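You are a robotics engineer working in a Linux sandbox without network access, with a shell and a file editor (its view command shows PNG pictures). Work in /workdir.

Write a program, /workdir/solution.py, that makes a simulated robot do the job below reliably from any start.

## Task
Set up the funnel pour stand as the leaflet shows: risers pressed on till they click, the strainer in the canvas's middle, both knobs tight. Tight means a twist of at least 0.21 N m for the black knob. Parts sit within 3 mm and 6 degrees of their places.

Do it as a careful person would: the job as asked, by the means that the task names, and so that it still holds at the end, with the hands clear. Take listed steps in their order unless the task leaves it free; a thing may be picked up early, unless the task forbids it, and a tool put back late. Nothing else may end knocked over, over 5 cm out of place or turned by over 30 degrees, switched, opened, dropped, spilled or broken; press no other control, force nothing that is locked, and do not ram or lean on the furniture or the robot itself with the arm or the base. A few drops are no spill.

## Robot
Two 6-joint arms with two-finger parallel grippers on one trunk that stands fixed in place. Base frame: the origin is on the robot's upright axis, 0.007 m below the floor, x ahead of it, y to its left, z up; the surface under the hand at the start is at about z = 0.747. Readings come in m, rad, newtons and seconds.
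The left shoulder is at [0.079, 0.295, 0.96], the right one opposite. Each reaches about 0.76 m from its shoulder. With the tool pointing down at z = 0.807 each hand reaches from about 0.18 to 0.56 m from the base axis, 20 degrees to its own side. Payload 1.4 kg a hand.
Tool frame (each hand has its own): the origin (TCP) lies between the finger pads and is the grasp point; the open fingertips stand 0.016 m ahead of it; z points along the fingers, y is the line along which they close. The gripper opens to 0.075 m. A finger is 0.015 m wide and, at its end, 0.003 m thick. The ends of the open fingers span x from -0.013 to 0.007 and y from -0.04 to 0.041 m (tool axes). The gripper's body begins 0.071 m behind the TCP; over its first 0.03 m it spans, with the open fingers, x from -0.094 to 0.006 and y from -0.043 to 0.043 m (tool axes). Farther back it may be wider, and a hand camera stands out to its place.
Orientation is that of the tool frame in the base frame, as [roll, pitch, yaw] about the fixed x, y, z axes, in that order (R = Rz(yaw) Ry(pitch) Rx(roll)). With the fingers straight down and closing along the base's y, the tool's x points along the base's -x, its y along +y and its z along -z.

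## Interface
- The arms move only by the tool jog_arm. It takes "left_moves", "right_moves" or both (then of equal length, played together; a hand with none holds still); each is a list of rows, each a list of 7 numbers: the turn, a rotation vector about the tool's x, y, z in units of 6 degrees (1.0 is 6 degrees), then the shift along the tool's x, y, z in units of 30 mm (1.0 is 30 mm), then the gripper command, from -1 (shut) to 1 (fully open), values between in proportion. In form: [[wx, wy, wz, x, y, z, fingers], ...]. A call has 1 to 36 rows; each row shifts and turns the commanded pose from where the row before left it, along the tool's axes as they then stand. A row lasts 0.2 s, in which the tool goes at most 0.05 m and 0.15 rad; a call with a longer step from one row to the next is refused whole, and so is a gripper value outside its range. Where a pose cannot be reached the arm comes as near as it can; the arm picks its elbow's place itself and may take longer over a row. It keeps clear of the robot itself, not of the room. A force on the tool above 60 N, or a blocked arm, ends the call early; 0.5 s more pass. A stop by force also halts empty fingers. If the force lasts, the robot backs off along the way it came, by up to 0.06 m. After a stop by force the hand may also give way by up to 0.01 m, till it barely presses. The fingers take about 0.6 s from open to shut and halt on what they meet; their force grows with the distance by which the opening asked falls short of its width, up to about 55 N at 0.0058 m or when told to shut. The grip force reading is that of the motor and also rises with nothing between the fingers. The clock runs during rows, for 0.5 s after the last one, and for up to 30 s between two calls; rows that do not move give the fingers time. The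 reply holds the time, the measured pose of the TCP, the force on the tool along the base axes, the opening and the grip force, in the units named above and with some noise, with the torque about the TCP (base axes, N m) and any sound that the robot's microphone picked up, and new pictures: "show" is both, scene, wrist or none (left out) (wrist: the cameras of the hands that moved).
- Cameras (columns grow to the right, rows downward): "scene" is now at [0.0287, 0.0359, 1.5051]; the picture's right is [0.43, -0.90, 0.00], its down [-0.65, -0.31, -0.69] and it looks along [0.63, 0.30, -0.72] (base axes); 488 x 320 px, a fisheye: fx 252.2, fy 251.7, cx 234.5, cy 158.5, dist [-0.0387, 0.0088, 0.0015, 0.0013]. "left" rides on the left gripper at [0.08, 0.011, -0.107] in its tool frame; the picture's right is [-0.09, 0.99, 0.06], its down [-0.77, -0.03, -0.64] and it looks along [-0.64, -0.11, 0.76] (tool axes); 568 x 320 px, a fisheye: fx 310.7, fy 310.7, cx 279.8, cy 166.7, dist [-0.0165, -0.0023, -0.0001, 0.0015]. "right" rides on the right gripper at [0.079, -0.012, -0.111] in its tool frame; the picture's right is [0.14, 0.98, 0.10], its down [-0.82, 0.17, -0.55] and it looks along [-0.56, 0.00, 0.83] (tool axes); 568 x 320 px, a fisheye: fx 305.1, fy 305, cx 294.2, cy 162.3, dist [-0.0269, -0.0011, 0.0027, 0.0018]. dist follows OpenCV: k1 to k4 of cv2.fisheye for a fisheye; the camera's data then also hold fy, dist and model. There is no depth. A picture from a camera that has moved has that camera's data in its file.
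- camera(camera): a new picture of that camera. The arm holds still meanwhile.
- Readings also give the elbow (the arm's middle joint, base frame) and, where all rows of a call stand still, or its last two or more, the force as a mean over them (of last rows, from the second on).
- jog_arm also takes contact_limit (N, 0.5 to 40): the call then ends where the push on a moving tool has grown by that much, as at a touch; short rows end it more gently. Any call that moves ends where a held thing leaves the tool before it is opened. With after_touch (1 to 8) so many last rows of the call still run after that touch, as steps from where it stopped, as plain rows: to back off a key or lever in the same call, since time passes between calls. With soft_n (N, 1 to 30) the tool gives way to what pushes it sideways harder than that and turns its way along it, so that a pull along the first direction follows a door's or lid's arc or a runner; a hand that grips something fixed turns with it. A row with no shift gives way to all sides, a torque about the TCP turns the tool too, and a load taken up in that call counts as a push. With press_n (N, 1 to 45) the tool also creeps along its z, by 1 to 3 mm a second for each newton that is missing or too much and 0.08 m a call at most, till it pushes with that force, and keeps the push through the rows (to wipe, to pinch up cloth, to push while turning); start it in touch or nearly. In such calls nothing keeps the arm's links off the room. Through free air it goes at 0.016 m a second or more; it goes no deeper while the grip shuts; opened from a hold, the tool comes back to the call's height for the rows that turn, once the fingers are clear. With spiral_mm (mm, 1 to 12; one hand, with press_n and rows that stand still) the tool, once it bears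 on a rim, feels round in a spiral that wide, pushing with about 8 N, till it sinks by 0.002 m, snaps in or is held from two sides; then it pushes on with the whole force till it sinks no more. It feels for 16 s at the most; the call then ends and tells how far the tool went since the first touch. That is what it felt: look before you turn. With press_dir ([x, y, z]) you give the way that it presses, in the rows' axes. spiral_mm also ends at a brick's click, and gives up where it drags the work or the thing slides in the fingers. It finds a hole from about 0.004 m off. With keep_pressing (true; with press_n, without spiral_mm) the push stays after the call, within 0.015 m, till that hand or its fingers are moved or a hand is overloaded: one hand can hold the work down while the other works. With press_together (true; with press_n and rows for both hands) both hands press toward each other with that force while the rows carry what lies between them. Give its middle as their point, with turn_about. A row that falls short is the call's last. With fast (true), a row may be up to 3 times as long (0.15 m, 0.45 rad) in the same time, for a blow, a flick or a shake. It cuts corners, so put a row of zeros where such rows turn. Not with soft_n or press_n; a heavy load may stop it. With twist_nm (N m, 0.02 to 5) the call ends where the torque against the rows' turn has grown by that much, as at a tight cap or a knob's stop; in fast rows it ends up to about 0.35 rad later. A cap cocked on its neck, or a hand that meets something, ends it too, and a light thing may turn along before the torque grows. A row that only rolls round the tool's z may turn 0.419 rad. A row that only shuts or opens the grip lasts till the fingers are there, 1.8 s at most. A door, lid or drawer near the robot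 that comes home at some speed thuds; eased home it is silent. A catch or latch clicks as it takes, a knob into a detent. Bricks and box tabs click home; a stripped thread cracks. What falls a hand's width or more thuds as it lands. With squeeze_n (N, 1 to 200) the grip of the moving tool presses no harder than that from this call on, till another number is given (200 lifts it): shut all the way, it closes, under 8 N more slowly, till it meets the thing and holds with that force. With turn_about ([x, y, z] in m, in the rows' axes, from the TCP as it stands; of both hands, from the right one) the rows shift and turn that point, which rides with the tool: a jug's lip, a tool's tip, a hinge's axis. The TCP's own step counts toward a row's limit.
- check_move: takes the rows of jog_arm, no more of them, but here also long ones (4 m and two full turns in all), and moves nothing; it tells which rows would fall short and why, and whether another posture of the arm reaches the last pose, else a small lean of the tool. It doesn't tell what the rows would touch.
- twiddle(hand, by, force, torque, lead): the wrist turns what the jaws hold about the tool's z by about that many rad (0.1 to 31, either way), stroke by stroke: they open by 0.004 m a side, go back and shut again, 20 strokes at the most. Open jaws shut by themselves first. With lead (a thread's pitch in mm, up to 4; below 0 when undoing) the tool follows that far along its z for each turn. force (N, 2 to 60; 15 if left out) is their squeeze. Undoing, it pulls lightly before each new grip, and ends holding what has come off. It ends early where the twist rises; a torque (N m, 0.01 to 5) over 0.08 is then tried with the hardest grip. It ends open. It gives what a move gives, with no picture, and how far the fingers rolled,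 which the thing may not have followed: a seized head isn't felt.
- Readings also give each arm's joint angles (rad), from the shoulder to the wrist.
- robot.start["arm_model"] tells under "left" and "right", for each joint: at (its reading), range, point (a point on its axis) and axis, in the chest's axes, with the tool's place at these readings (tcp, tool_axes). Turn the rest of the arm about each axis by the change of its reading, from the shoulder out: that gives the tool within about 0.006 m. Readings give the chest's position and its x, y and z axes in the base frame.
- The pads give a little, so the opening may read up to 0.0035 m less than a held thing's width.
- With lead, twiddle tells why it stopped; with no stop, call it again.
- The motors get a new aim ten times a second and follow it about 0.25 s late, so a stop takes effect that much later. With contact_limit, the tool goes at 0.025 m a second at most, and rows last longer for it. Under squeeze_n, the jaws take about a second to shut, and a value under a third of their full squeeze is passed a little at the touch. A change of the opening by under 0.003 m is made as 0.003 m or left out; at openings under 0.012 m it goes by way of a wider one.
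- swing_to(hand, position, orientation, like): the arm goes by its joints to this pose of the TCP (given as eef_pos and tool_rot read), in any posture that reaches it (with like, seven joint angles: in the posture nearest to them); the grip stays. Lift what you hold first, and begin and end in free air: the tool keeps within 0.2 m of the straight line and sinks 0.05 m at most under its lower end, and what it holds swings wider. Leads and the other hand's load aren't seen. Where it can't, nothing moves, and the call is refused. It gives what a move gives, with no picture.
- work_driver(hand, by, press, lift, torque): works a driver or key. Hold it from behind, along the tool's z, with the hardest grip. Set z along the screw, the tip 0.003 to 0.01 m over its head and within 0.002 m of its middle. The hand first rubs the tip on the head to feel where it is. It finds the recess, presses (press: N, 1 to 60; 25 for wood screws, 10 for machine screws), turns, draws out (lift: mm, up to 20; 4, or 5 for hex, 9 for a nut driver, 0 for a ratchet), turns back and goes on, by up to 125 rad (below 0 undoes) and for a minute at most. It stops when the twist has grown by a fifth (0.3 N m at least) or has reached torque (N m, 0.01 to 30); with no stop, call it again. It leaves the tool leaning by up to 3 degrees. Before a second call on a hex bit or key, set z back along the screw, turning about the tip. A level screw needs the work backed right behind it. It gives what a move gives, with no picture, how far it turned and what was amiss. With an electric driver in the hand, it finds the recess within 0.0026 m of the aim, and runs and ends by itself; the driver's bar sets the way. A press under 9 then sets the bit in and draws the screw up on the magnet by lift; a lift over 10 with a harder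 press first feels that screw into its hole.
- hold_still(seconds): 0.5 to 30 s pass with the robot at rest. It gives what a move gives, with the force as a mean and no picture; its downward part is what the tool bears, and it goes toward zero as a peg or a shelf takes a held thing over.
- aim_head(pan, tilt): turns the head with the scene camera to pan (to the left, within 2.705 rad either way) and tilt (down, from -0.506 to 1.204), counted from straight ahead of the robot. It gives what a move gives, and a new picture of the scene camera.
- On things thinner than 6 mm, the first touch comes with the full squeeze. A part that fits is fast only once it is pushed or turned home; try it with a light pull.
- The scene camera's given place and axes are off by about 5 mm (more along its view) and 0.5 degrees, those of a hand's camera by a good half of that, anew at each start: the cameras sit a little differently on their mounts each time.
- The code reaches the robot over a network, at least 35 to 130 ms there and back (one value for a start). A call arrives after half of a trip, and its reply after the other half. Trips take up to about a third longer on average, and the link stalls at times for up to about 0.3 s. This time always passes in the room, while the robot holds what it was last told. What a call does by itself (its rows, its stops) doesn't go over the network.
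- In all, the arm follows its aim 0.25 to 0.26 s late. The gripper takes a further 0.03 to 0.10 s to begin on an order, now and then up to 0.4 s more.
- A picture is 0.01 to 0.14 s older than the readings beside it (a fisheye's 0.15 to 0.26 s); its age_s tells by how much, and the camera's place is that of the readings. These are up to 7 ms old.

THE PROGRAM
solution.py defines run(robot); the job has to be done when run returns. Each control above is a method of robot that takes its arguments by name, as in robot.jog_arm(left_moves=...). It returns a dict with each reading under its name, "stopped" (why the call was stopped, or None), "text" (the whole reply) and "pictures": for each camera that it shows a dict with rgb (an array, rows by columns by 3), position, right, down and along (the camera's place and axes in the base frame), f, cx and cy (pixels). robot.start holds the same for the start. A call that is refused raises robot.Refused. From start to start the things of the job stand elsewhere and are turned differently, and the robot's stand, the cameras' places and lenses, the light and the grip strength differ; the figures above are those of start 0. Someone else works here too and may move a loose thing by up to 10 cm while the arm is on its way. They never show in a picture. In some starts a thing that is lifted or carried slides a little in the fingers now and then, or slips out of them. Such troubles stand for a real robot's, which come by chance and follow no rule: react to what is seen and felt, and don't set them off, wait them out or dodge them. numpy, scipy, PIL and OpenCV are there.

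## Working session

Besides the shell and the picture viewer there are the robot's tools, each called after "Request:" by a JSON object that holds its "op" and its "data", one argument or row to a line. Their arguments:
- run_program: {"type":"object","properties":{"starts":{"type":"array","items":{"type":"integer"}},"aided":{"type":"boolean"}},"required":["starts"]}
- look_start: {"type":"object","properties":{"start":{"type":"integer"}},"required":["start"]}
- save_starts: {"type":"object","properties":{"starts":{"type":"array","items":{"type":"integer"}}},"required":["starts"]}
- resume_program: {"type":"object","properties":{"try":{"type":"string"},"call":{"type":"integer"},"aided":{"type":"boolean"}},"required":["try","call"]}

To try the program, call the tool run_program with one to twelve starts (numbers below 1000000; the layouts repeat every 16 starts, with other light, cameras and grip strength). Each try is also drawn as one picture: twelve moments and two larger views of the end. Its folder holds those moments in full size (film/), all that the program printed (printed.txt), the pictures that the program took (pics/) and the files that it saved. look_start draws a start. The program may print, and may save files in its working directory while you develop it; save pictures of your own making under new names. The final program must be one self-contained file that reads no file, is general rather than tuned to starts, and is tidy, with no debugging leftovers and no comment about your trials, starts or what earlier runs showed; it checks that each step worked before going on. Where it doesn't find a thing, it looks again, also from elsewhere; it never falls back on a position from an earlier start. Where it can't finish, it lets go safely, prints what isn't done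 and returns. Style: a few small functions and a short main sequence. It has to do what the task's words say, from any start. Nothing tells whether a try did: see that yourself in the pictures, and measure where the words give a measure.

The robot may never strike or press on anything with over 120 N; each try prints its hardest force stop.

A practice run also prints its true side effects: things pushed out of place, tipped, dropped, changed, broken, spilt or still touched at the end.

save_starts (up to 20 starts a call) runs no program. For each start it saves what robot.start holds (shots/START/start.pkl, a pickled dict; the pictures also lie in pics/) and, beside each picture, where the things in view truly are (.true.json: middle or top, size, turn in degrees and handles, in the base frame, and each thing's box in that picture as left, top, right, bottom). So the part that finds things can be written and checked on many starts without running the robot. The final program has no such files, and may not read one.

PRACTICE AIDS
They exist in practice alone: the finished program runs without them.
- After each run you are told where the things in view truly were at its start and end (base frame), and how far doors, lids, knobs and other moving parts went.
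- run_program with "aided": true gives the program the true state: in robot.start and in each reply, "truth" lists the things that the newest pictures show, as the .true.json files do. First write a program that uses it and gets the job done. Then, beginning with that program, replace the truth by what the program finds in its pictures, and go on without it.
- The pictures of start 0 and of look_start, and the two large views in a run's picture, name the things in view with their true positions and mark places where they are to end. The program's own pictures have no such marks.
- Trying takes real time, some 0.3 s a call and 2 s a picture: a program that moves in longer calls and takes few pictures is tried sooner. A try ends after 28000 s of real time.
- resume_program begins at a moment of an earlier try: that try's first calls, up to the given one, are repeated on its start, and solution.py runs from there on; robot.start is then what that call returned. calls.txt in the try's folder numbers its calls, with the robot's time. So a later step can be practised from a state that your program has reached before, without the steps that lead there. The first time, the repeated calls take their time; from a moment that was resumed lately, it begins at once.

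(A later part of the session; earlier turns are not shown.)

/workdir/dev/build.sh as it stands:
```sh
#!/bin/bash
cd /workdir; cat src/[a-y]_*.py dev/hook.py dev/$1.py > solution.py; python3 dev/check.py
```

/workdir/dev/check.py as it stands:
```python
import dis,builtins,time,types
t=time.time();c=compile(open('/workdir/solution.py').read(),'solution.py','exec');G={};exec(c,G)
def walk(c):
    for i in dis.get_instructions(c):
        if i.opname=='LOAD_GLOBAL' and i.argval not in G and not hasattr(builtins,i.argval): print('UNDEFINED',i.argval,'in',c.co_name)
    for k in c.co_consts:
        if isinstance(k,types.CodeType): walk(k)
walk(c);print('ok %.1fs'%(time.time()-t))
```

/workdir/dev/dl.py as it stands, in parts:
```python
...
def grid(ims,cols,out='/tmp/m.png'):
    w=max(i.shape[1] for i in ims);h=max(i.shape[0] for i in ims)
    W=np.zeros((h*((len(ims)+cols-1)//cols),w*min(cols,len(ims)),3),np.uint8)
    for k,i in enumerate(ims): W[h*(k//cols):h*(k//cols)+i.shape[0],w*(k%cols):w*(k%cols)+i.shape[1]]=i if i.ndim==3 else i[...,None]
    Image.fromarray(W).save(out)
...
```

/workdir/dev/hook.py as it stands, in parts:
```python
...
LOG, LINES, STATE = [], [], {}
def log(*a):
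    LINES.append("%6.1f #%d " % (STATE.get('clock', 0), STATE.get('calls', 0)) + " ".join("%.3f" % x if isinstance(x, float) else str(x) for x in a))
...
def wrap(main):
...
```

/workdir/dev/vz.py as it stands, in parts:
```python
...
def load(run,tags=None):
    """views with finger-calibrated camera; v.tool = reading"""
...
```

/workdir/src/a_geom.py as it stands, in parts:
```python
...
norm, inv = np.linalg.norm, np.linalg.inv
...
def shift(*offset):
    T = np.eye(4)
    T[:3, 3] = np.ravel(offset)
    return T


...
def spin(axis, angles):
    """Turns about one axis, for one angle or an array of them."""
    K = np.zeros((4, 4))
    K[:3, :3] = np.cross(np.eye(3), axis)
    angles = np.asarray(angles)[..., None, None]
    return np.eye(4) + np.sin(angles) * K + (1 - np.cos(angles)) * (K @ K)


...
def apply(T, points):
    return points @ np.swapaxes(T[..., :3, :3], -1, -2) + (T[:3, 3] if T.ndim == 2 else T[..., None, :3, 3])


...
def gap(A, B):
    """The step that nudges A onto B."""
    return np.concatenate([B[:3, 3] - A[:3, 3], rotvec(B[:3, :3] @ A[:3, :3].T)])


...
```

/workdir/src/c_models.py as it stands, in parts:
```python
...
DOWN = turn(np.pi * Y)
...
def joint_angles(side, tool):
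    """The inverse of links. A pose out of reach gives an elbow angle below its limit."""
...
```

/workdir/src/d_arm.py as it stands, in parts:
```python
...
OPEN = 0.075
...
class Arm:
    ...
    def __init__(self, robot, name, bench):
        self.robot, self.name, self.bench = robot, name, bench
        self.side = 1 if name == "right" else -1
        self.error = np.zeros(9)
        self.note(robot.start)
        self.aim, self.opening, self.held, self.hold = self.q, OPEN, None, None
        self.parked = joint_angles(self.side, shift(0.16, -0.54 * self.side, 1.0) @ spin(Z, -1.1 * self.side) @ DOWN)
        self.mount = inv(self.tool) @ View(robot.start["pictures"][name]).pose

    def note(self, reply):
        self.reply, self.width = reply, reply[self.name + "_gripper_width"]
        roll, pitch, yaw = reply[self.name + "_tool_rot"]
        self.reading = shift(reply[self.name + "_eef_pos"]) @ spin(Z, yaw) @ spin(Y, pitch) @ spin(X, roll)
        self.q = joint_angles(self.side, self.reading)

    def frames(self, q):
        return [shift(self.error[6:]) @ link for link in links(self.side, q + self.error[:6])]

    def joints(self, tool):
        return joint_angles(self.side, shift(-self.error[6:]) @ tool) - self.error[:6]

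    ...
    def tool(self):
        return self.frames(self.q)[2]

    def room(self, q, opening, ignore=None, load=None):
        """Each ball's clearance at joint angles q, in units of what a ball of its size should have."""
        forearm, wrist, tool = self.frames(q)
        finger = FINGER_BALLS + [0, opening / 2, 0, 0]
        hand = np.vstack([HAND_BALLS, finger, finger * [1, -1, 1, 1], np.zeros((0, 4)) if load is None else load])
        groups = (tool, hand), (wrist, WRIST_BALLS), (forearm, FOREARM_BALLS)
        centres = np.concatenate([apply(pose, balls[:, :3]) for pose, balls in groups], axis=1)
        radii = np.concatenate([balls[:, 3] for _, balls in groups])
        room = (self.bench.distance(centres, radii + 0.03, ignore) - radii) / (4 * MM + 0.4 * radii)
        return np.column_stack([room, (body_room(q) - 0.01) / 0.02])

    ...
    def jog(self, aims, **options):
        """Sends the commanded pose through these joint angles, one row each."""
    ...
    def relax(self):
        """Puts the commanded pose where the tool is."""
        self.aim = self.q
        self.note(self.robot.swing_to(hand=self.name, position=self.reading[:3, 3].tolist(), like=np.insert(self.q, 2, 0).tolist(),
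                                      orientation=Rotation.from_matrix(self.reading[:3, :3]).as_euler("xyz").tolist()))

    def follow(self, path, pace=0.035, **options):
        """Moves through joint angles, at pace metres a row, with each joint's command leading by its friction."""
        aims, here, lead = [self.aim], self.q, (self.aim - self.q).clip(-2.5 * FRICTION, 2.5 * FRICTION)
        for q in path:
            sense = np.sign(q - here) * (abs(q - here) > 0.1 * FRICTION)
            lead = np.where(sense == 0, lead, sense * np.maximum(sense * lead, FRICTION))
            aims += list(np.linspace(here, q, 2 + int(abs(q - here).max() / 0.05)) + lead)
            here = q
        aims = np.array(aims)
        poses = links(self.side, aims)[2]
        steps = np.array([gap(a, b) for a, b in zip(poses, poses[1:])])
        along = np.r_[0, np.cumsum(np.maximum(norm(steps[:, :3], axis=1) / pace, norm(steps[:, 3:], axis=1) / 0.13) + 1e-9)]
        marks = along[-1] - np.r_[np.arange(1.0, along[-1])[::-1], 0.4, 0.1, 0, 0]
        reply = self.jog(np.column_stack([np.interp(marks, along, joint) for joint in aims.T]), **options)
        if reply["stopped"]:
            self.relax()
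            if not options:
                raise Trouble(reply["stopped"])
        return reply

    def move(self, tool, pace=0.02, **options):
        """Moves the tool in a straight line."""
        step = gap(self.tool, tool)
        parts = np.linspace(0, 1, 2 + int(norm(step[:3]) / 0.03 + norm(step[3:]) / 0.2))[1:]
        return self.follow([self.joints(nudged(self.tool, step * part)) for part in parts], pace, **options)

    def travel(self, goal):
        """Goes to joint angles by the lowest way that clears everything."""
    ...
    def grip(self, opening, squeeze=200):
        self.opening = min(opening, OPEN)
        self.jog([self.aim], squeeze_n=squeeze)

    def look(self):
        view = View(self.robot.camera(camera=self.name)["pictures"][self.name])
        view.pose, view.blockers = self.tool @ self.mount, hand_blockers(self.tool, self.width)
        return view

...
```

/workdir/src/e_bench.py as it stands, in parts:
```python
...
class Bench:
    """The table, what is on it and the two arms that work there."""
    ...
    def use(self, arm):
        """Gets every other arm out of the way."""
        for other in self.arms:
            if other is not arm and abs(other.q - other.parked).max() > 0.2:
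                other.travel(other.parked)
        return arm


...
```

View /workdir/start0/pics/000_scene.png

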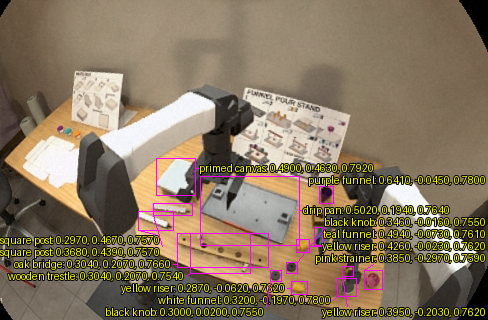

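```bash
cd /workdir && cat dev/reach.py dev/dl.py dev/crops.py dev/fitparts.py dev/armfit3.py dev/mont.py; ls runs shots shots/0 shots/0/pics; cat shots/3/pics/000_scene.true.json | head -c 2500
```

```text
exec(open('/workdir/dev/vz.py').read())
def things(s):
    T={}
    for f in glob.glob(f'/workdir/shots/{s}/**/*.true.json',recursive=True):
        d=json.load(open(f));d=d if isinstance(d,list) else d.get('things',d)
        for t in d: T[(t['name'],tuple(t['centre']))]=t
    return list(T.values())
def ok(side,T): return np.isfinite(strain(joint_angles(side,T)))
if __name__=='__main__':
  for s in range(16):
    T=things(s);P=[tpose(t) for t in T if t['name']=='drip pan'][0]@shift(0,0,-.017)
    o=f'{s:2d} {P[:2,3].round(2)} '
    az=np.arange(0,360,5)*DEG
    for x in (-1,1):
        G=P@shift(x*.125,0,.1445);o+='| '
        for side in (1,-1):
            g=grips([(0,0,11.5)],[0,-15,-30,-45],8)
            f=ok(side,G@spin(Z,az)[:,None]@g);o+='RL'[side<0]+str(f.sum(0)*5)+' '
    for side in (1,-1):
        f=ok(side,P@shift(0,0,.15)@BRIDGE.spins[:,None]@BRIDGE.grips).any(0).reshape(3,3,7);o+=f' br{f[:,0].sum()},{f[:,1:].sum()}'
    C=[tpose(t) for t in T if t['name']=='primed canvas'][0]
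    print(o)
    o='     canvas'
    for nm,c,side in (('pick',C[:3,3],-1),('L',P[:3,3]+.047*Z,-1),('R',P[:3,3]+.047*Z,1)):
        a=np.arange(-180,180,10)
        f=sum(ok(side,shift(c)@spin(Z,a*DEG)@shift(-.065,0,0)@spin(Y,100*DEG)@spin(Z,r*DEG))*k for r,k in((90,1),(-90,2)))
        o+=f' {nm} '+''.join('.ab#'[i] for i in f)
    print(o)
exec(open('/workdir/dev/base0.py').read())
import glob,json
from PIL import Image, ImageDraw
def pics(run):
    out=[]
    for tag,h,cmd,r in pickle.load(open(f'/workdir/runs/{run}/log.pkl','rb')):
        if 'clock' in r: last=r
        for c,p in r['pictures'].items(): out.append(dict(p,tag=tag,cam=c,cmd=cmd,truth=r.get('truth'),r=last))
    return out
def grid(ims,cols,out='/tmp/m.png'):
    w=max(i.shape[1] for i in ims);h=max(i.shape[0] for i in ims)
    W=np.zeros((h*((len(ims)+cols-1)//cols),w*min(cols,len(ims)),3),np.uint8)
    for k,i in enumerate(ims): W[h*(k//cols):h*(k//cols)+i.shape[0],w*(k%cols):w*(k%cols)+i.shape[1]]=i if i.ndim==3 else i[...,None]
    Image.fromarray(W).save(out)
def lab(im,t):
    im=np.ascontiguousarray(im);cv2.putText(im,str(t),(3,14),0,0.5,(0,0,0),3);cv2.putText(im,str(t),(3,14),0,0.5,(255,255,0),1);return im
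exec(open('/workdir/dev/vz.py').read())
import sys
def near(v,name):
    c=[t for t in v.truth if t['name']==name]
    if not c: return None
    return min(c,key=lambda t:norm(v.project(np.array(t['centre']))-v.centre))
if __name__=='__main__':
  ims=[]
  for name in sys.argv[3:]:
    for s in (0,2,7,8):
        V,_=load(f'005_start{s}',[name])
        for v in V[:2]:
            t=near(v,name)
            if t: ims.append(lab(draw(v,[],2,(t['centre'],int(sys.argv[1]))),f"{s} {t['tilt']} {norm(v.pose[:3,3]-t['centre']):.2f}"))
  grid(ims,int(sys.argv[2]))
__name__='x'
exec(open('/workdir/dev/crops.py').read())
def riser(r=15,h=30,rn=6.5,hn=36.5,rt=4,H=39,rh=4.2): return Shape([lathe((r,0),(r,h)),lathe((rn,h),(rn,hn),(rt,H))],[hole(rh,0,-Z)],step=50)
def knob(r=16.5,h=16,rh=4.2): return Shape([lathe((r,0),(r,h),sides=8)],[hole(rh,h)],step=4.7)
def funnel(r0=4.5,r1=8,z1=13,z2=22,r2=12,r3=13,z3=28,z4=54,R=23,H=66): return Shape([lathe((r0,0),(r1,z1),(r1,z2+3)),lathe((r1+.5,z2),(r3+.8,z3)),lathe((r3,z3+1),(R,z4),(R,H))],step=3.3)
def strainer(r0=19,R=25.8,H=25): return Shape([lathe((r0,0),(R,H))])
def post(w=10,h=120,r=4,H=142): return Shape([box(w,w,(0,h)),lathe((r,h),(r,H))],step=7.7)
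def bridge(L=145,w=18,h=10,a=125,ra=4.4,b=60,rb=10): return Shape([box(L,w,(0,h))],[hole(ra,h,x=s*a) for s in(1,-1)]+[hole(rb,h,x=s*b) for s in (1,0,-1)],step=7.7)
import inspect
def go(make,names,H,fixed,crop,starts=(0,2,7,8),sc=3,nmax=12):
    par={k:v.default for k,v in inspect.signature(make).parameters.items()};S=make(**par);D=[]
    for s in starts:
        V,_=load(f'005_start{s}',names)
        for v in V:
            t=near(v,v.tag)
            if not t: continue
            best=None
            for dy in ((0,90,180,270) if t['tilt']>30 else (0,22.5) if make is knob else (0,)):
                T=shift(t['centre'])@turn(Z*(t['yaw']+dy)*DEG)@turn(Y*t['tilt']*DEG)@shift(-Z*H/2*MM)
                for M in slide(v,S,T,24,2):
                    r=fit([v],S,M@T,[.01]*3+[.05]*3)
                    if best is None or r[1]>best[1]: best=r
            if best[1]>.3: D.append([[v],best[0],best[0]])
    par,s=bundle(make,par,D,fixed,slack=[.02]*3+[.1]*3)
    S=make(**par)
    return [lab(draw(d[0][0],[(S,d[1])],sc,(apply(d[1],Z*H/2*MM),crop)),round(x,2)) for d,x in list(zip(D,s))[:nmax]]
ims=go(riser,['yellow riser'],39,['r'],50,nmax=5)+go(knob,['black knob'],16,[],50,nmax=5)+go(funnel,['purple funnel','teal funnel','white funnel'],66,['R'],75,sc=2,nmax=10)+go(strainer,['pink strainer'],25,['R'],50,nmax=5)
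grid(ims,5)
ims=go(post,['square post'],142,['w'],110,sc=2,nmax=4)+go(bridge,['oak bridge'],10,['a'],220,sc=1,nmax=4)
grid(ims,4,'/tmp/m2.png')
__name__='x'
exec(open('/workdir/dev/armfit2.py').read())
G[0]=G[0]+pickle.load(open('/tmp/ex.pkl','rb'))[::3]
def go(D,feats,show=False):
    W=np.array([np.linalg.cholesky(inv(inv(d['I'])+np.diag([.5e-3]*3+[.002]*3)**2)).T for d in D]);q=np.array([d['q'] for d in D]);g=np.array([d['g'] for d in D]);sg=np.array([d['sg'] for d in D]);rel=np.array([d['rel'] for d in D]);s=D[0]['s']
    q=q+sg*np.array([-3.4,-1.2,-.5,-1.4,-2,-2.5])/1e3
    def res(dq=0,pre=np.eye(4),post=np.eye(4),mid=None):
        a=(q+dq).T;Ls=[shift(.06,-.3*s,.96)@spin(Z,s*a[0])@shift(.02*X),spin(Y,a[1])@shift(.264*Z),spin(Y,a[2])@shift(-.06,0,.245),spin(Y,a[3])@shift(.074*Z),spin(X,s*(a[4]-np.pi/2)),spin(Z,s*a[5])@shift(.044,0,.1663)]
        T=pre
        for k,l in enumerate(Ls): T=T@l@(mid[1] if mid and mid[0]==k else np.eye(4))
        return np.array([gap(t,D[0]['P']) for t in T@post@rel])
    x=least_squares(lambda x:np.r_[x/.05,np.einsum('ijk,ik->ij',W,res(x[:6],shift(x[6:]))).ravel()],np.zeros(9)).x
    R=lambda dq=0,pre=np.eye(4),**k:res(x[:6]+dq,pre@shift(x[6:]),**k)
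    r0=R();C={};e=1e-5
    for j,u in enumerate(np.eye(6)):
        c=(R(e*u)-r0)/e;C[f'off{j}']=c*.05
        C[f'sag{j}']=c*g[:,j:j+1]*.02
        for k in range(6): C[f'q{j}*q{k}']=c*(q-q.mean(0))[:,k:k+1]*.02
        C[f'q{j}^2']=c*(q-q.mean(0))[:,j:j+1]**2*.02
        C[f'base{j}']=(R(pre=nudged(shift(.4,0,.85),e*u)@shift(-.4,0,-.85))-r0)/e*.02
        for k in range(6): C[f'L{k}_{j}']=(R(mid=(k,nudged(np.eye(4),e*u)))-r0)/e*.02
    w=lambda r:np.einsum('ijk,ik->ij',W,r).ravel()
    def cost(names):
        A=np.array([w(C[n]) for n in names]).T;b=-w(r0);y=np.linalg.solve(A.T@A+np.eye(len(names)),A.T@b);return (((A@y-b)**2).sum()+y@y)/2,y
    use=[f'off{j}' for j in range(6)]+[f'base{j}' for j in range(3)];o=str((x*1e3).round())+' %d'%cost(use)[0]
    for k in range(feats):
        n=min(C,key=lambda n:cost(use+[n])[0]);use.append(n);c,y=cost(use);o+=f' | {n} {y[-1]*20:.0f} ->{c:.0f}'
    print(o)
for D in G: go(D,4)
import sys,glob
from PIL import Image, ImageDraw
def mont(files,cols=2,scale=1.5,out='/tmp/m.png',flip=True):
    ims=[]
    for f in files:
        im=Image.open(f).convert('RGB')
        if flip and ('left' in f or 'right' in f): im=im.rotate(180)
        im=im.resize((int(im.width*scale),int(im.height*scale)),Image.LANCZOS)
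        ImageDraw.Draw(im).text((4,4),f.split('/')[-1],fill=(255,255,0))
        ims.append(im)
    w=max(i.width for i in ims);h=max(i.height for i in ims)
    W=Image.new('RGB',(w*min(cols,len(ims)),h*((len(ims)+cols-1)//cols)))
    for k,i in enumerate(ims): W.paste(i,(w*(k%cols),h*(k//cols)))
    W.save(out)
if __name__=='__main__':
    mont(sys.argv[3:],int(sys.argv[1]),float(sys.argv[2]))
runs:
002_start1
003_start0
004_start0
004_start5
005_start0
005_start1
005_start10
005_start2
005_start7
005_start8
006_start1
006_start2
006_start8
007_start0
007_start3
008_start0
009_start0
010_start3
011_start3
012_start3
013_start11
013_start3
013_start4
013_start5
013_start6
013_start9
014_start3
015_start3

shots:
0
1
10
11
12
13
14
15
2
3
4
5
6
7
8
9

shots/0:
pics
start.pkl

shots/0/pics:
000_left.json
000_left.png
000_left.true.json
000_right.json
000_right.png
000_right.true.json
000_scene.json
000_scene.png
000_scene.true.json
{"time_s": 0.0, "things": [{"name": "drip pan", "centre": [0.42, 0.065, 0.758], "size": [0.31, 0.19, 0.034], "yaw": -91.0, "tilt": 0, "foot_top_z": [0.741, 0.775], "box": [173, 135, 271, 188]}, {"name": "primed canvas", "centre": [0.39, 0.366, 0.786], "size": [0.15, 0.15, 0.017], "yaw": 74.0, "tilt": 0, "foot_top_z": [0.777, 0.794], "box": [106, 140, 161, 192]}, {"name": "pink strainer", "centre": [0.333, -0.188, 0.753], "size": [0.052, 0.051, 0.025], "yaw": 27.0, "tilt": 0, "foot_top_z": [0.741, 0.765], "box": [294, 173, 310, 189]}, {"name": "square post", "centre": [0.276, 0.373, 0.751], "size": [0.02, 0.02, 0.142], "yaw": 85.0, "tilt": 90, "foot_top_z": [0.741, 0.761], "box": [110, 194, 149, 207]}, {"name": "square post", "centre": [0.326, 0.339, 0.751], "size": [0.02, 0.02, 0.142], "yaw": 93.0, "tilt": 90, "foot_top_z": [0.741, 0.761], "box":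 [120, 180, 160, 193]}, {"name": "oak bridge", "centre": [0.27, 0.049, 0.76], "size": [0.29, 0.036, 0.01], "yaw": 90.0, "tilt": 0, "foot_top_z": [0.755, 0.765], "box": [179, 195, 274, 209]}, {"name": "purple funnel", "centre": [0.353, -0.327, 0.774], "size": [0.046, 0.046, 0.066], "yaw": 63.0, "tilt": 0, "foot_top_z": [0.741, 0.807], "box": [337, 160, 352, 177]}, {"name": "white funnel", "centre": [0.393, -0.221, 0.755], "size": [0.046, 0.046, 0.066], "yaw": 117.0, "tilt": 71, "foot_top_z": [0.718, 0.793], "box": [301, 158, 320, 176]}, {"name": "teal funnel", "centre": [0.287, -0.41, 0.774], "size": [0.046, 0.046, 0.066], "yaw": -154.0, "tilt": 0, "foot_top_z": [0.741, 0.807], "box": [362, 177, 378, 193]}, {"name": "yellow riser", "centre": [0.264, -0.163, 0.756], "size": [0.03, 0.03, 0.039], "yaw": 139.0, "tilt": 91, "foot_top_z": [0.74, 0.771], "box": [289, 194, 303, 208]}, {"name": "yellow riser", "centre": [0.547, -0.182, 0.756], "size": [0.03, 0.03, 0.039], "yaw": -159.0, "tilt": 91, "foot_top_z": [0.74, 0.771], "box": [285, 119, 296, 132]}, {"name": "yellow riser", "centre": [0.264, -0.326, 0.756], "size": [0.03, 0.03, 0.039], "yaw": -143.0, "tilt": 91, "foot_top_z": [0.74, 0.771], "box": [337, 192, 350, 204]}, {"name": "yellow riser", "centre": [0.439, -0.393, 0.756], "size": [0.03, 0.03, 0.039], "yaw": -80.0, "tilt": 91, "foot_top_z": [0.74, 0.771]}, {"name": "black knob", "centre": [0.238, -0.245, 0.749], "size": [0.032, 0.032, 0.016], "yaw": 111.0, "tilt": 0, "foot_top_z": [0.741, 0.757], "box": [316, 204, 327, 214]}, {"name": "black knob", "centre": [0.6, -0.343, 0.749], "size": [0.032, 0.032, 0.016], "y
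```

```bash
cd /workdir && cat > /tmp/s.py <<'E'
exec(open('/workdir/dev/vz.py').read())
ims=[]
for s in (5,6):
    L=pickle.load(open(f'runs/013_start{s}/log.pkl','rb'))
    ims+=[cv2.resize(e['r']['pictures']['scene']['rgb'],None,fx=1.6,fy=1.6,interpolation=cv2.INTER_CUBIC) for e in L if e['n']=='aim_head'][:2]
grid(ims,2)
E
python3 /tmp/s.py
```

```text
(no output)
```

View /tmp/m.png

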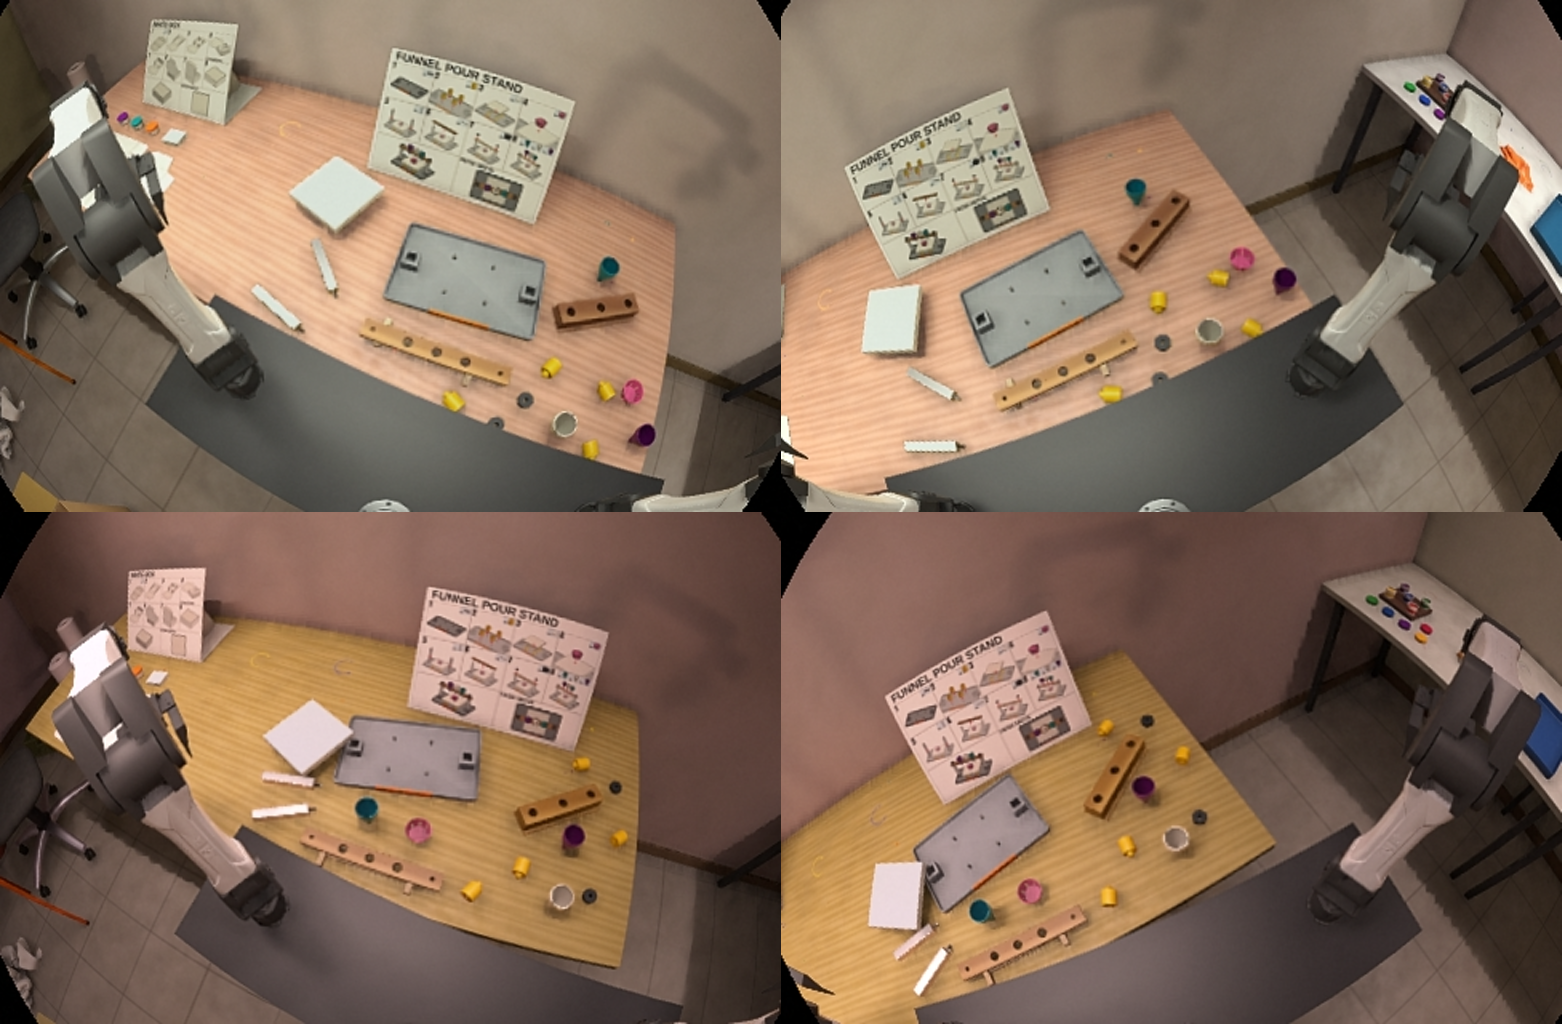

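```bash
cd /workdir && cat dev/e5.py dev/e6.py; for r in 007_start0 008_start0 009_start0; do echo $r; cut -c1-220 runs/$r/printed.txt | tail -22; done
```

```text
def run(robot):
    R=Hand(robot,'right');R.rep=lambda tag='':None;h='right'
    for pi,T0 in enumerate([pose(DOWN,[0.38,-0.3,0.88]),pose(Rz(20)@Ry(-30)@DOWN,[0.6,-0.2,0.88])]):
        up=lambda z:pose(p=[0,0,z])@T0
        for name,step in(('fast',0.015),('mid',0.005),('slow',0.002)):
            for k in range(5):
                R.goq(up(0.04));R.go(T0,step,still=2,tag=f'{pi}{name}')
        for k in range(12): R.go(up(-0.002*(k+1)),tag=f'{pi}creep')
        q0=ik(h,T0);A=np.array([7,24,-17,17,14,13])/1000
        rng=np.random.default_rng(0)
        for name,amp,rep in(('dither1',np.linspace(3,0.8,14),1),('dither2',np.linspace(2.2,0.8,10),2)):
            for k in range(6):
                R.goq(fk(h,q0+rng.normal(0,0.05,6)));R.goq(T0)
                Ts=[fk(h,q0+A*a*(-1)**i) for i,a in enumerate(amp) for _ in range(rep)]+[T0]
                rows=path_rows(R.cmd,Ts,1.0);R.cmd=T0.copy();R.jog(rows,f"{pi}{name}",fast=True)
    save()
def run(robot):
    R=Hand(robot,'right');R.rep=lambda tag='':None;h='right'
    def swing(T):
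        R.r=robot.swing_to(hand=h,position=T[:3,3].tolist(),orientation=Rot.from_matrix(T[:3,:3]).as_euler('xyz').tolist(),like=np.insert(ik(h,T),2,0).tolist());R.cmd=T.copy();LOG.append(('swing',h,T,R.r))
    def hold(s):
        R.r=robot.hold_still(seconds=s);LOG.append(('hold',h,R.cmd,R.r))
    T0=pose(Rz(20)@Ry(-30)@DOWN,[0.6,-0.2,0.88])
    up=lambda z:pose(p=[0,0,z])@T0
    swing(up(0.04));hold(1)
    for k in range(6):
        R.go(T0,0.002,still=2,tag='slow');R.go(up(0.04),0.005,tag='upslow')
    swing(up(0.04))
    for k in range(6):
        R.go(T0,0.002,still=2,tag='slow');R.goq(up(0.04),tag='upfast')
    swing(T0);hold(30);hold(30);swing(T0);swing(up(-0.003));swing(up(-0.02))
    T0=pose(DOWN,[0.38,-0.11,0.80]);R.goq(up(0.08));R.grip(-1,4);swing(up(0.05));R.go(T0,0.005,tag='near')
    for lim in (3,6,10):
        R.go(up(-0.08),0.003,tag=f'touch{lim}',contact_limit=lim);print(R.r['text'][:0],R.r['stopped'],R.T[:3,3]);R.cmd=R.T;hold(1)
        R.go(T0,0.005,tag='back')
    R.go(up(-0.03),0.003,tag='near')
    for f in (2,5,15):
        R.jog([[0]*6+[-1]]*10,f'press{f}',press_n=f);print(R.T[:3,3])
    R.cmd=R.T;hold(1);R.go(T0,0.005,tag='back')
007_start0
Traceback (most recent call last):
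  File "solution.py", line 113, in run
    rows=path_rows(R.cmd,Ts,1.0);R.cmd=T0.copy();R.jog(rows,f'{pi}{name}')
                                                 ~~~~~^^^^^^^^^^^^^^^^^^^^
  File "solution.py", line 32, in jog
    s.r=s.robot.jog_arm(**{s.h+'_moves':rows},**k)
        ~~~~~~~~~~~~~~~^^^^^^^^^^^^^^^^^^^^^^^^^^^
Refused: row 1 steps farther than a row can; nothing moved
008_start0
009_start0
 stopped in row 20 (right hand): the force on the tool changed by as much as was asked; the commanded pose now lies on the row's line, as far along as the tool got [ 0.3853 -0.106   0.7624]
 stopped in row 19 (right hand): the force on the tool changed by as much as was asked; the commanded pose now lies on the row's line, as far along as the tool got [ 0.385  -0.1058  0.7622]
 stopped in row 22 (right hand): the force on the tool changed by as much as was asked; the commanded pose now lies on the row's line, as far along as the tool got [ 0.3852 -0.1058  0.7622]
[ 0.3852 -0.1056  0.7616]
[ 0.3852 -0.1055  0.7613]
[ 0.3854 -0.1056  0.7602]
```

```bash
cd /workdir && cat > /tmp/s.py <<'E'
exec(open('/workdir/dev/vz.py').read())
np.set_printoptions(precision=3,suppress=True,linewidth=200)
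L=pickle.load(open('runs/009_start0/log.pkl','rb'))
for tag,h,cmd,r in L[-16:]:
    print(tag,np.array(r['right_eef_pos']),np.array(r['right_tool_rot']),r['right_wrist_force'],r['right_moment'],(cmd[:3,3]).round(3),r['clock'])
print(L[-3][3]['text'])
E
python3 /tmp/s.py
```

```text
near [ 0.383 -0.107  0.812] [ 3.124  0.018 -3.134] [0.6, 0.5, 2.8] [-0.03, 0.07, 0.02] [ 0.38 -0.11  0.8 ] 155.3
touch3 [ 0.385 -0.106  0.762] [ 3.121  0.018 -3.135] [-0.6, -0.9, 1.7] [-0.01, 0.02, -0.02] [ 0.38 -0.11  0.72] 159.9
hold [ 0.385 -0.106  0.762] [ 3.121  0.018 -3.135] [0.8, -0.4, 1.7] [0.02, 0.0, 0.03] [ 0.385 -0.106  0.762] 161.5
back [ 0.371 -0.114  0.784] [-3.133 -0.036 -3.136] [0.1, -0.6, -4.1] [0.07, -0.02, 0.06] [ 0.38 -0.11  0.8 ] 163.7
touch6 [ 0.385 -0.106  0.762] [ 3.123  0.017 -3.138] [-0.5, -0.4, 2.0] [0.04, -0.01, 0.01] [ 0.38 -0.11  0.72] 168.1
hold [ 0.385 -0.106  0.762] [ 3.123  0.017 -3.138] [-0.1, -0.2, 1.4] [0.0, -0.02, -0.05] [ 0.385 -0.106  0.762] 169.6
back [ 0.371 -0.113  0.785] [-3.134 -0.033 -3.136] [-0.5, -0.3, -3.6] [0.08, -0.07, 0.05] [ 0.38 -0.11  0.8 ] 171.8
touch10 [ 0.385 -0.106  0.762] [ 3.121  0.019 -3.138] [0.8, 0.3, 3.0] [-0.03, 0.03, 0.02] [ 0.38 -0.11  0.72] 176.8
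hold [ 0.385 -0.106  0.762] [ 3.121  0.019 -3.138] [-0.2, -0.2, 0.8] [-0.04, 0.0, 0.0] [ 0.385 -0.106  0.762] 178.3
back [ 0.372 -0.113  0.784] [-3.133 -0.035 -3.138] [-0.1, -0.2, -4.2] [0.04, -0.05, 0.04] [ 0.38 -0.11  0.8 ] 180.5
near [ 0.384 -0.107  0.78 ] [ 3.124  0.016 -3.14 ] [0.2, -0.1, 3.2] [0.0, 0.06, 0.05] [ 0.38 -0.11  0.77] 183.2
press2 [ 0.385 -0.106  0.762] [ 3.124  0.017 -3.14 ] [-0.3, -1.1, 6.1] [0.0, 0.04, 0.04] [ 0.38 -0.11  0.77] 185.8
press5 [ 0.385 -0.105  0.761] [ 3.124  0.017 -3.14 ] [-1.1, -0.5, 9.4] [0.0, 0.07, 0.05] [ 0.38 -0.11  0.77] 188.3
press15 [ 0.385 -0.106  0.76 ] [ 3.124  0.017 -3.14 ] [-5.1, -2.1, 18.2] [-0.03, 0.13, -0.01] [ 0.38 -0.11  0.77] 190.9
hold [ 0.385 -0.106  0.76 ] [ 3.124  0.017 -3.14 ] [-4.6, -3.5, 16.7] [-0.07, 0.15, 0.01] [ 0.385 -0.106  0.76 ] 192.4
back [ 0.385 -0.107  0.762] [3.128 0.014 3.141] [3.9, 2.9, 0.8] [0.08, -0.02, 0.08] [ 0.38 -0.11  0.8 ] 194.8
clock: 190.9
left_eef_pos: [0.3218, 0.2273, 1.0134]
left_tool_rot: [-3.126, -0.002, 3.139]
left_wrist_force: [0.6, -0.6, 0.6]
left_mean force: [0.07, 0.02, -0.17]
left_moment: [-0.03, 0.03, 0.01]
left_gripper_width: 0.075
left_gripper_force: 0.0
left_joint angles: [0.225, 0.168, 0.0, 1.51, 1.463, 1.555, 0.222]
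left_elbow: [0.1219, 0.2861, 1.22]
right_eef_pos: [0.3854, -0.1056, 0.7602]
right_tool_rot: [3.124, 0.017, -3.14]
right_wrist_force: [-5.1, -2.1, 18.2]
right_mean force: [-3.27, -2.48, 14.64]
right_moment: [-0.03, 0.13, -0.01]
right_gripper_width: 0.0
right_gripper_force: 40.6
right_joint angles: [0.482, 0.782, 0.0, 1.646, 0.689, 1.564, 0.48]
right_elbow: [0.243, -0.2049, 1.147]
right joints allow a turn about the tool's z of: [1.571, -2.618]
chest position: [-0.0002, 0.0001, 0.96]
chest axes: [[1.0, 0.0, 0.0002], [0.0, 1.0, 0.0], [-0.0002, 0.0, 1.0]]
head pan, tilt: [0.449, 0.803]
```

```bash
cd /workdir && python3 - <<'E'
import re
p='src/d_arm.py';s=open(p).read()
s=s.replace('''RAISE =''','''PLAY = np.array([3.4, 1.2, 0.5, 1.4, 2, 2.5]) / 1000  # rad by which a motor leads its link
STIFFNESS = np.array([80, 80, 80, 10, 10, 10])  # N m per rad of lead
RAISE =''')
s=s.replace('''        self.error = np.zeros(9)
''','''        self.error, self.q = np.zeros(9), np.zeros(6)
''')
s=s.replace('''        self.q = joint_angles(self.side, self.reading)
''','''        self.motors = joint_angles(self.side, self.reading)
        self.q = self.q.clip(self.motors - PLAY, self.motors + PLAY)
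''')
s=s.replace("self.aim, self.opening, self.held, self.hold = self.q, OPEN","self.aim, self.opening, self.held, self.hold = self.motors, OPEN")
s=s.replace('''        self.aim = self.q
        self.note(self.robot.swing_to''','''        self.aim = self.motors
        self.note(self.robot.swing_to''')
s=s.replace('''        reply = self.jog(np.column_stack''','''        self.q = [self.q, *path][-2]
        reply = self.jog(np.column_stack''')
s=s.replace('''    def room(self, q,''','''    def lead_for(self, force, point):
        """How far the joints' commands have to lead to push with a force at a point."""
        local = apply(inv(self.tool), point)
        jacobian = (apply(self.frames(self.q + 1e-5 * np.eye(6))[2], local[None])[:, 0] - point) / 1e-5
        return jacobian @ force / STIFFNESS

    def room(self, q,''')
open(p,'w').write(s)
E
cat > dev/e10.py <<'E'
def main(robot):
    bench = Bench(robot); arm = bench.arms[0]; bench.use(arm)
    rng = np.random.default_rng(0)
    for T0 in (shift(0.38,-0.11,0.80)@DOWN, shift(0.56,-0.13,0.80)@spin(Z,0.3)@spin(Y,-0.4)@DOWN):
        arm.travel(arm.joints(shift(0.08*Z)@T0)); arm.grip(0)
        for k in range(8):
            goal = shift(0.07*Z+rng.normal(0,0.004,3))@T0
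            for i in range(5):
                q0=arm.motors; arm.move(goal,0.01)
                log('settle',k,i,gap(goal,arm.tool)[:3]*1000,'err',(arm.joints(goal)-arm.q)*1000,'lead',(arm.aim-arm.motors)*1000,'moved',(arm.motors-q0)*1000)
        for k in range(16):
            z=arm.tool[2,3]; arm.move(shift(-0.004*k*Z)@T0,0.01)
            log('down',gap(T0,arm.tool)*1000,(arm.aim-arm.motors)*1000,arm.reply['right_mean force'])
            if z-arm.tool[2,3]<0.0005: break
        q=arm.q
        for F in (5,10,20,30,40,20,0):
            lead=arm.lead_for(-F*Z,apply(arm.tool,0.016*Z))
            r=arm.jog(list(np.linspace(arm.aim,q+lead,4))[1:]+[q+lead]*4)
            r=robot.hold_still(seconds=0.6)
            log('push',F,gap(T0,arm.tool)*1000,(arm.aim-arm.motors)*1000,r['right_mean force'],r['right_moment'])
        arm.move(T0)
run = wrap(main)
E
dev/build.sh e10
```

```text
ok 0.4s
```

Request:
{"op": "run_program", "data": {
  "starts": [0],
  "aided": true
}}

```text
start 0: the program ran to its end; ended at 69 s after 44 calls; force stops 0; side effects: none; picture: runs/016_start0/film.png
truly, at the start (base frame, m): drip pan middle [0.502, 0.194, 0.764], turned -89.0 degrees; primed canvas middle [0.49, 0.463, 0.792], turned 92.0 degrees; pink strainer middle [0.385, -0.297, 0.759], turned 6.0 degrees; square post middle [0.297, 0.467, 0.757], turned 98.0 degrees; square post middle [0.368, 0.439, 0.757], turned 109.0 degrees; oak bridge middle [0.304, 0.207, 0.766], turned 100.0 degrees; purple funnel middle [0.641, -0.045, 0.78], turned 94.0 degrees; white funnel middle [0.32, -0.197, 0.78], turned -167.0 degrees; teal funnel middle [0.494, -0.073, 0.761], turned 157.0 degrees; yellow riser middle [0.426, -0.023, 0.762], turned 141.0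 degrees; yellow riser middle [0.395, -0.203, 0.762], turned 76.0 degrees; yellow riser middle [0.287, -0.062, 0.762], turned -94.0 degrees; yellow riser middle [0.487, -0.209, 0.762], turned -49.0 degrees; black knob middle [0.3, 0.02, 0.755], turned -145.0 degrees; black knob middle [0.346, -0.016, 0.755], turned 168.0 degrees; wooden trestle middle [0.304, 0.207, 0.754], turned -90.0 degrees
truly, at the end (base frame, m): drip pan middle [0.502, 0.194, 0.764], turned -89.0 degrees; primed canvas middle [0.49, 0.463, 0.792], turned 92.0 degrees; pink strainer middle [0.385, -0.297, 0.759], turned 6.0 degrees; square post middle [0.297, 0.467, 0.757], turned 98.0 degrees; square post middle [0.368, 0.439, 0.757], turned 109.0 degrees; oak bridge middle [0.304, 0.207, 0.766], turned 100.0 degrees; purple funnel middle [0.641, -0.045, 0.78], turned 94.0 degrees; white funnel middle [0.32, -0.197, 0.78], turned -167.0 degrees; teal funnel middle [0.494, -0.073, 0.761], turned 157.0 degrees; yellow riser middle [0.426, -0.023, 0.762], turned 141.0 degrees; yellow riser middle [0.395, -0.203, 0.762], turned 76.0 degrees; yellow riser middle [0.287, -0.062, 0.762], turned -94.0 degrees; yellow riser middle [0.487, -0.209, 0.762], turned -49.0 degrees; black knob middle [0.3, 0.02, 0.755], turned -145.0 degrees; black knob middle [0.346, -0.016, 0.755], turned 168.0 degrees; funnel stand middle [0.577, -0.124, 0.765], turned -70.0 degrees
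Traceback (most recent call last):
  File "solution.py", line 689, in run
    try: main(Spy(robot))
         ~~~~^^^^^^^^^^^^
  File "solution.py", line 707, in main
    log('down',gap(T0,arm.tool)*1000,(arm.aim-arm.motors)*1000,arm.reply['right_mean force'])
                                                               ~~~~~~~~~^^^^^^^^^^^^^^^^^^^^
KeyError: 'right_mean force'
```

```bash
cd /workdir && cut -c10-200 runs/016_start0/log.txt | grep settle | tr -s ' '| head -25; sed -i "s/arm.reply\['right_mean force'\]/arm.reply['right_wrist_force']/" dev/e10.py; dev/build.sh e10
```

```text
 settle 0 0 [0.83 1.29 1.16] err [-3.87 0.68 4.79 -0.6 -4.41 -1.38] lead [ -7.97 23.24 16.29 -13.2 6.08 -8.88] moved [ -4.1 12.12 5.95 -20.12 6.9 -0.1 ]
 settle 0 1 [ 0.34 0.87 -1.1 ] err [-3.47 -0.05 -3.43 7.49 -4.41 -1.38] lead [ -7.57 23.2 12.85 -5.72 -13.72 -10.85] moved [-0.4 0.73 8.22 -8.09 -2.69 0.6 ]
 settle 0 2 [-1.37 0.7 -1.54] err [-2.89 -1.45 -4.59 3.19 1.72 2.62] lead [ -6.99 21.74 -17.09 15.79 -10.69 -7.64] moved [-0.59 1.4 1.16 7.1 -7.44 -4.59]
 settle 0 3 [-2.21 -0.37 -0.77] err [-1.39 -2.85 -0.42 -6.97 1.72 2.62] lead [ -5.49 18.89 -16.51 8.82 10.07 13.64] moved [-1.5 1.4 -5.18 10.16 3.66 1.48]
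 settle 0 4 [-0.44 0.25 -0.39] err [-1.39 -0.53 -0.87 0.34 -0.34 0.85] lead [ -5.55 -19.33 -18.38 -12.26 9.39 10.97] moved [ 0.07 -4.72 1.46 -10.12 2.4 5.28]
 settle 1 0 [ 0.93 1.36 -0.03] err [-2.4 -2.5 4.46 1.44 -0.64 0.09] lead [ -6.5 -23.08 15.96 -11.16 8.74 -7.41] moved [-2.45 1.25 2.4 -6.87 0.3 -7.64]
0 settle 1 1 [-1.68 -0.51 -1.39] err [-1.19 -2.5 -2.95 -2.32 -0.64 0.32] lead [ -5.29 -24.63 13.01 10.28 8.96 -7.09] moved [-1.22 -0.94 7.41 6.57 -0.85 -0.22]
1 settle 1 2 [ 1.22 0.82 -1.12] err [-1.19 -2.5 0.26 6.77 -1.56 0.32] lead [ -5.46 -28.42 -11.24 -5.83 6.54 -8.13] moved [ 0.18 1.29 -4.22 -11.89 1.77 1.37]
2 settle 1 3 [-1.59 -0.55 -0.59] err [-1.19 -2.5 0.26 -6.22 -1.09 0.32] lead [ -5.61 -30.47 -11.31 6.38 -9.09 -6.77] moved [ 0.15 -0.44 0.34 15.79 -4.47 -1.05]
3 settle 1 4 [-1.24 -0.37 -0.5 ] err [-1.17 -2.5 0.91 -5.39 -1.09 0.33] lead [ -5.27 -33.11 -10.07 -17.99 -10.23 -6.12] moved [-0.34 0.14 -0.98 -3.63 0.05 -0.33]
4 settle 2 0 [ 1.14 -2.19 0.05] err [ 6.2 3.9 -5.55 5.27 -0.21 2.29] lead [ 6.38 22.7 -17.05 -12.72 -10.4 9.79] moved [ 6.22 26.31 -27.17 -8.64 -0.93 10.41]
5 settle 2 1 [-1.34 -1.26 -0.66] err [ 1.42 -0.34 -3.29 -2.97 0.78 2.13] lead [ 5.52 22.36 -20.34 9.63 -9.63 11.92] moved [ 5.36 4.24 -2.25 11.05 -0.99 0.16]
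6 settle 2 2 [ 1.25 0.64 -0.51] err [ 0.94 -1.11 0.34 5.29 0.78 -5.55] lead [ 5.04 21.25 -20. -7.31 -10.35 6.37] moved [ 0.47 0.76 -3.63 -11.06 1.5 7.67]
7 settle 2 3 [ 0.4 -0.05 -0.14] err [ 0.94 -1.65 2.02 -0.66 0.78 0.13] lead [ 5.53 19.6 -17.98 11.94 -8.94 -7.37] moved [ -0.49 0.54 -1.68 8.75 -0.63 -10.67]
8 settle 2 4 [-0.34 -0.46 -0.51] err [ 0.94 -1.65 0.01 -1.54 0.84 0.67] lead [ 6.07 20.08 11.51 10.4 -7.24 -6.71] moved [-0.53 -2.12 3.02 0.88 -0.92 -0.54]
9 settle 3 0 [ 0.5 0.87 -4.44] err [ -1. -16.9 7.06 0.79 0.84 -0.86] lead [ -1.96 -35.7 18.57 -11.81 -7.42 -8.36] moved [ -4.41 -34.4 60.25 -23.07 1.02 -0.42]
0 settle 3 1 [0.55 0.83 0.97] err [-1. 3.57 -0.73 3.4 0.84 0.54] lead [ -2.57 -32.13 17.84 -8.42 -7.55 -7.82] moved [ -0.39 -20.46 7.8 -2.61 0.96 -1.39]
1 settle 3 2 [-3.85 -1.47 -2.64] err [ -1. -2.03 -10.32 -2.68 0.84 0.54] lead [-3.68 16.77 7.52 9.92 -5.59 -7.34] moved [ 0.11 7.99 9.58 8.88 -1.12 0.05]
2 settle 3 3 [ 0.92 1. -0.48] err [-1. -2.03 1.77 3.98 0.84 1.12] lead [ -3.97 -21.56 -9.73 -8.62 -5.84 -6.16] moved [ -0.71 -1.67 -13.09 -9.46 1.08 -0.64]
3 settle 3 4 [-0.8 -0.03 -0.15] err [-0.68 -2.03 1.77 -4.38 0.84 1.12] lead [ -4.27 -24.8 13.61 8.22 -4.08 12.14] moved [-0.7 1.22 0.66 11.16 -0.92 1.48]
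4 settle 4 0 [ 1.95 -1.82 -1.12] err [ 7.22 -7.3 6.36 -2.44 0.84 0.73] lead [ 6.82 -30.35 19.63 -15.04 -3.6 9.35] moved [ 7.35 -1.75 25.51 -29.22 0.35 12.36]
5 settle 4 1 [-0.14 0.12 -2.07] err [ 0.17 -3.8 -2.93 4.91 0.84 -2.33] lead [ 4.27 -33.96 16.7 -10.13 -3.7 7.03] moved [ 7.06 -3.7 9.29 -7.35 0.94 3.06]
6 settle 4 2 [-1.08 -0.44 1.31] err [ 0.17 4.2 -1.61 -4.47 0.84 -0.98] lead [ 5.43 -29.75 -13.11 8.13 -2.09 -8.48] moved [-1.16 -8. -2.32 12.18 -0.78 -6.34]
7 settle 4 3 [0.61 0.55 0.75] err [-0.11 3.02 -0.9 3.28 0.84 -0.41] lead [ 3.99 21.82 -14.01 -9.32 -1.73 -8.9 ] moved [ 1.44 3.59 -0.71 -10.55 0.47 -0.57]
8 settle 4 4 [0.36 0.24 0.64] err [-0.11 3.02 -1.51 2.9 0.84 3.61] lead [ 4.9 26.04 -16.52 15.5 -1.24 -5.28] moved [-1.03 -1.21 1.62 3.18 0.35 -4.03]
ok 0.4s
```

```bash
cd /workdir && cat > dev/e11.py <<'E'
def main(robot):
    bench = Bench(robot); arm = bench.arms[0]; bench.use(arm)
    T0=shift(0.42,-0.15,0.88)@DOWN
    arm.travel(arm.joints(T0))
    for j,A in enumerate((12,40,30,30,25,20)):
        base=arm.aim.copy();base[j]=arm.motors[j]
        STATE['tag']=j
        for a in np.r_[1,np.linspace(1,-1,11)[1:],np.linspace(-1,1,11)[1:]]:
            q=base.copy();q[j]+=a*A/1000
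            arm.jog([q,q]);arm.look()
    for T0 in (shift(0.38,-0.11,0.80)@DOWN,):
        arm.travel(arm.joints(shift(0.08*Z)@T0)); arm.grip(0)
        for k in range(16):
            z=arm.tool[2,3]; arm.move(shift(-0.004*k*Z)@T0,0.01)
            log('down',gap(T0,arm.tool)*1000,(arm.aim-arm.motors)*1000,arm.reply['right_wrist_force'])
            if z-arm.tool[2,3]<0.0005: break
        q=arm.q
        for F in (5,10,20,30,40,20,0):
            lead=arm.lead_for(-F*Z,apply(arm.tool,0.016*Z))
            r=arm.jog(list(np.linspace(arm.aim,q+lead,4))[1:]+[q+lead]*4)
            r=robot.hold_still(seconds=0.6)
            log('push',F,gap(T0,arm.tool)*1000,(arm.aim-arm.motors)*1000,r['right_mean force'],r['right_moment'])
        arm.move(T0)
run = wrap(main)
E
dev/build.sh e11
```

```text
ok 0.5s
```

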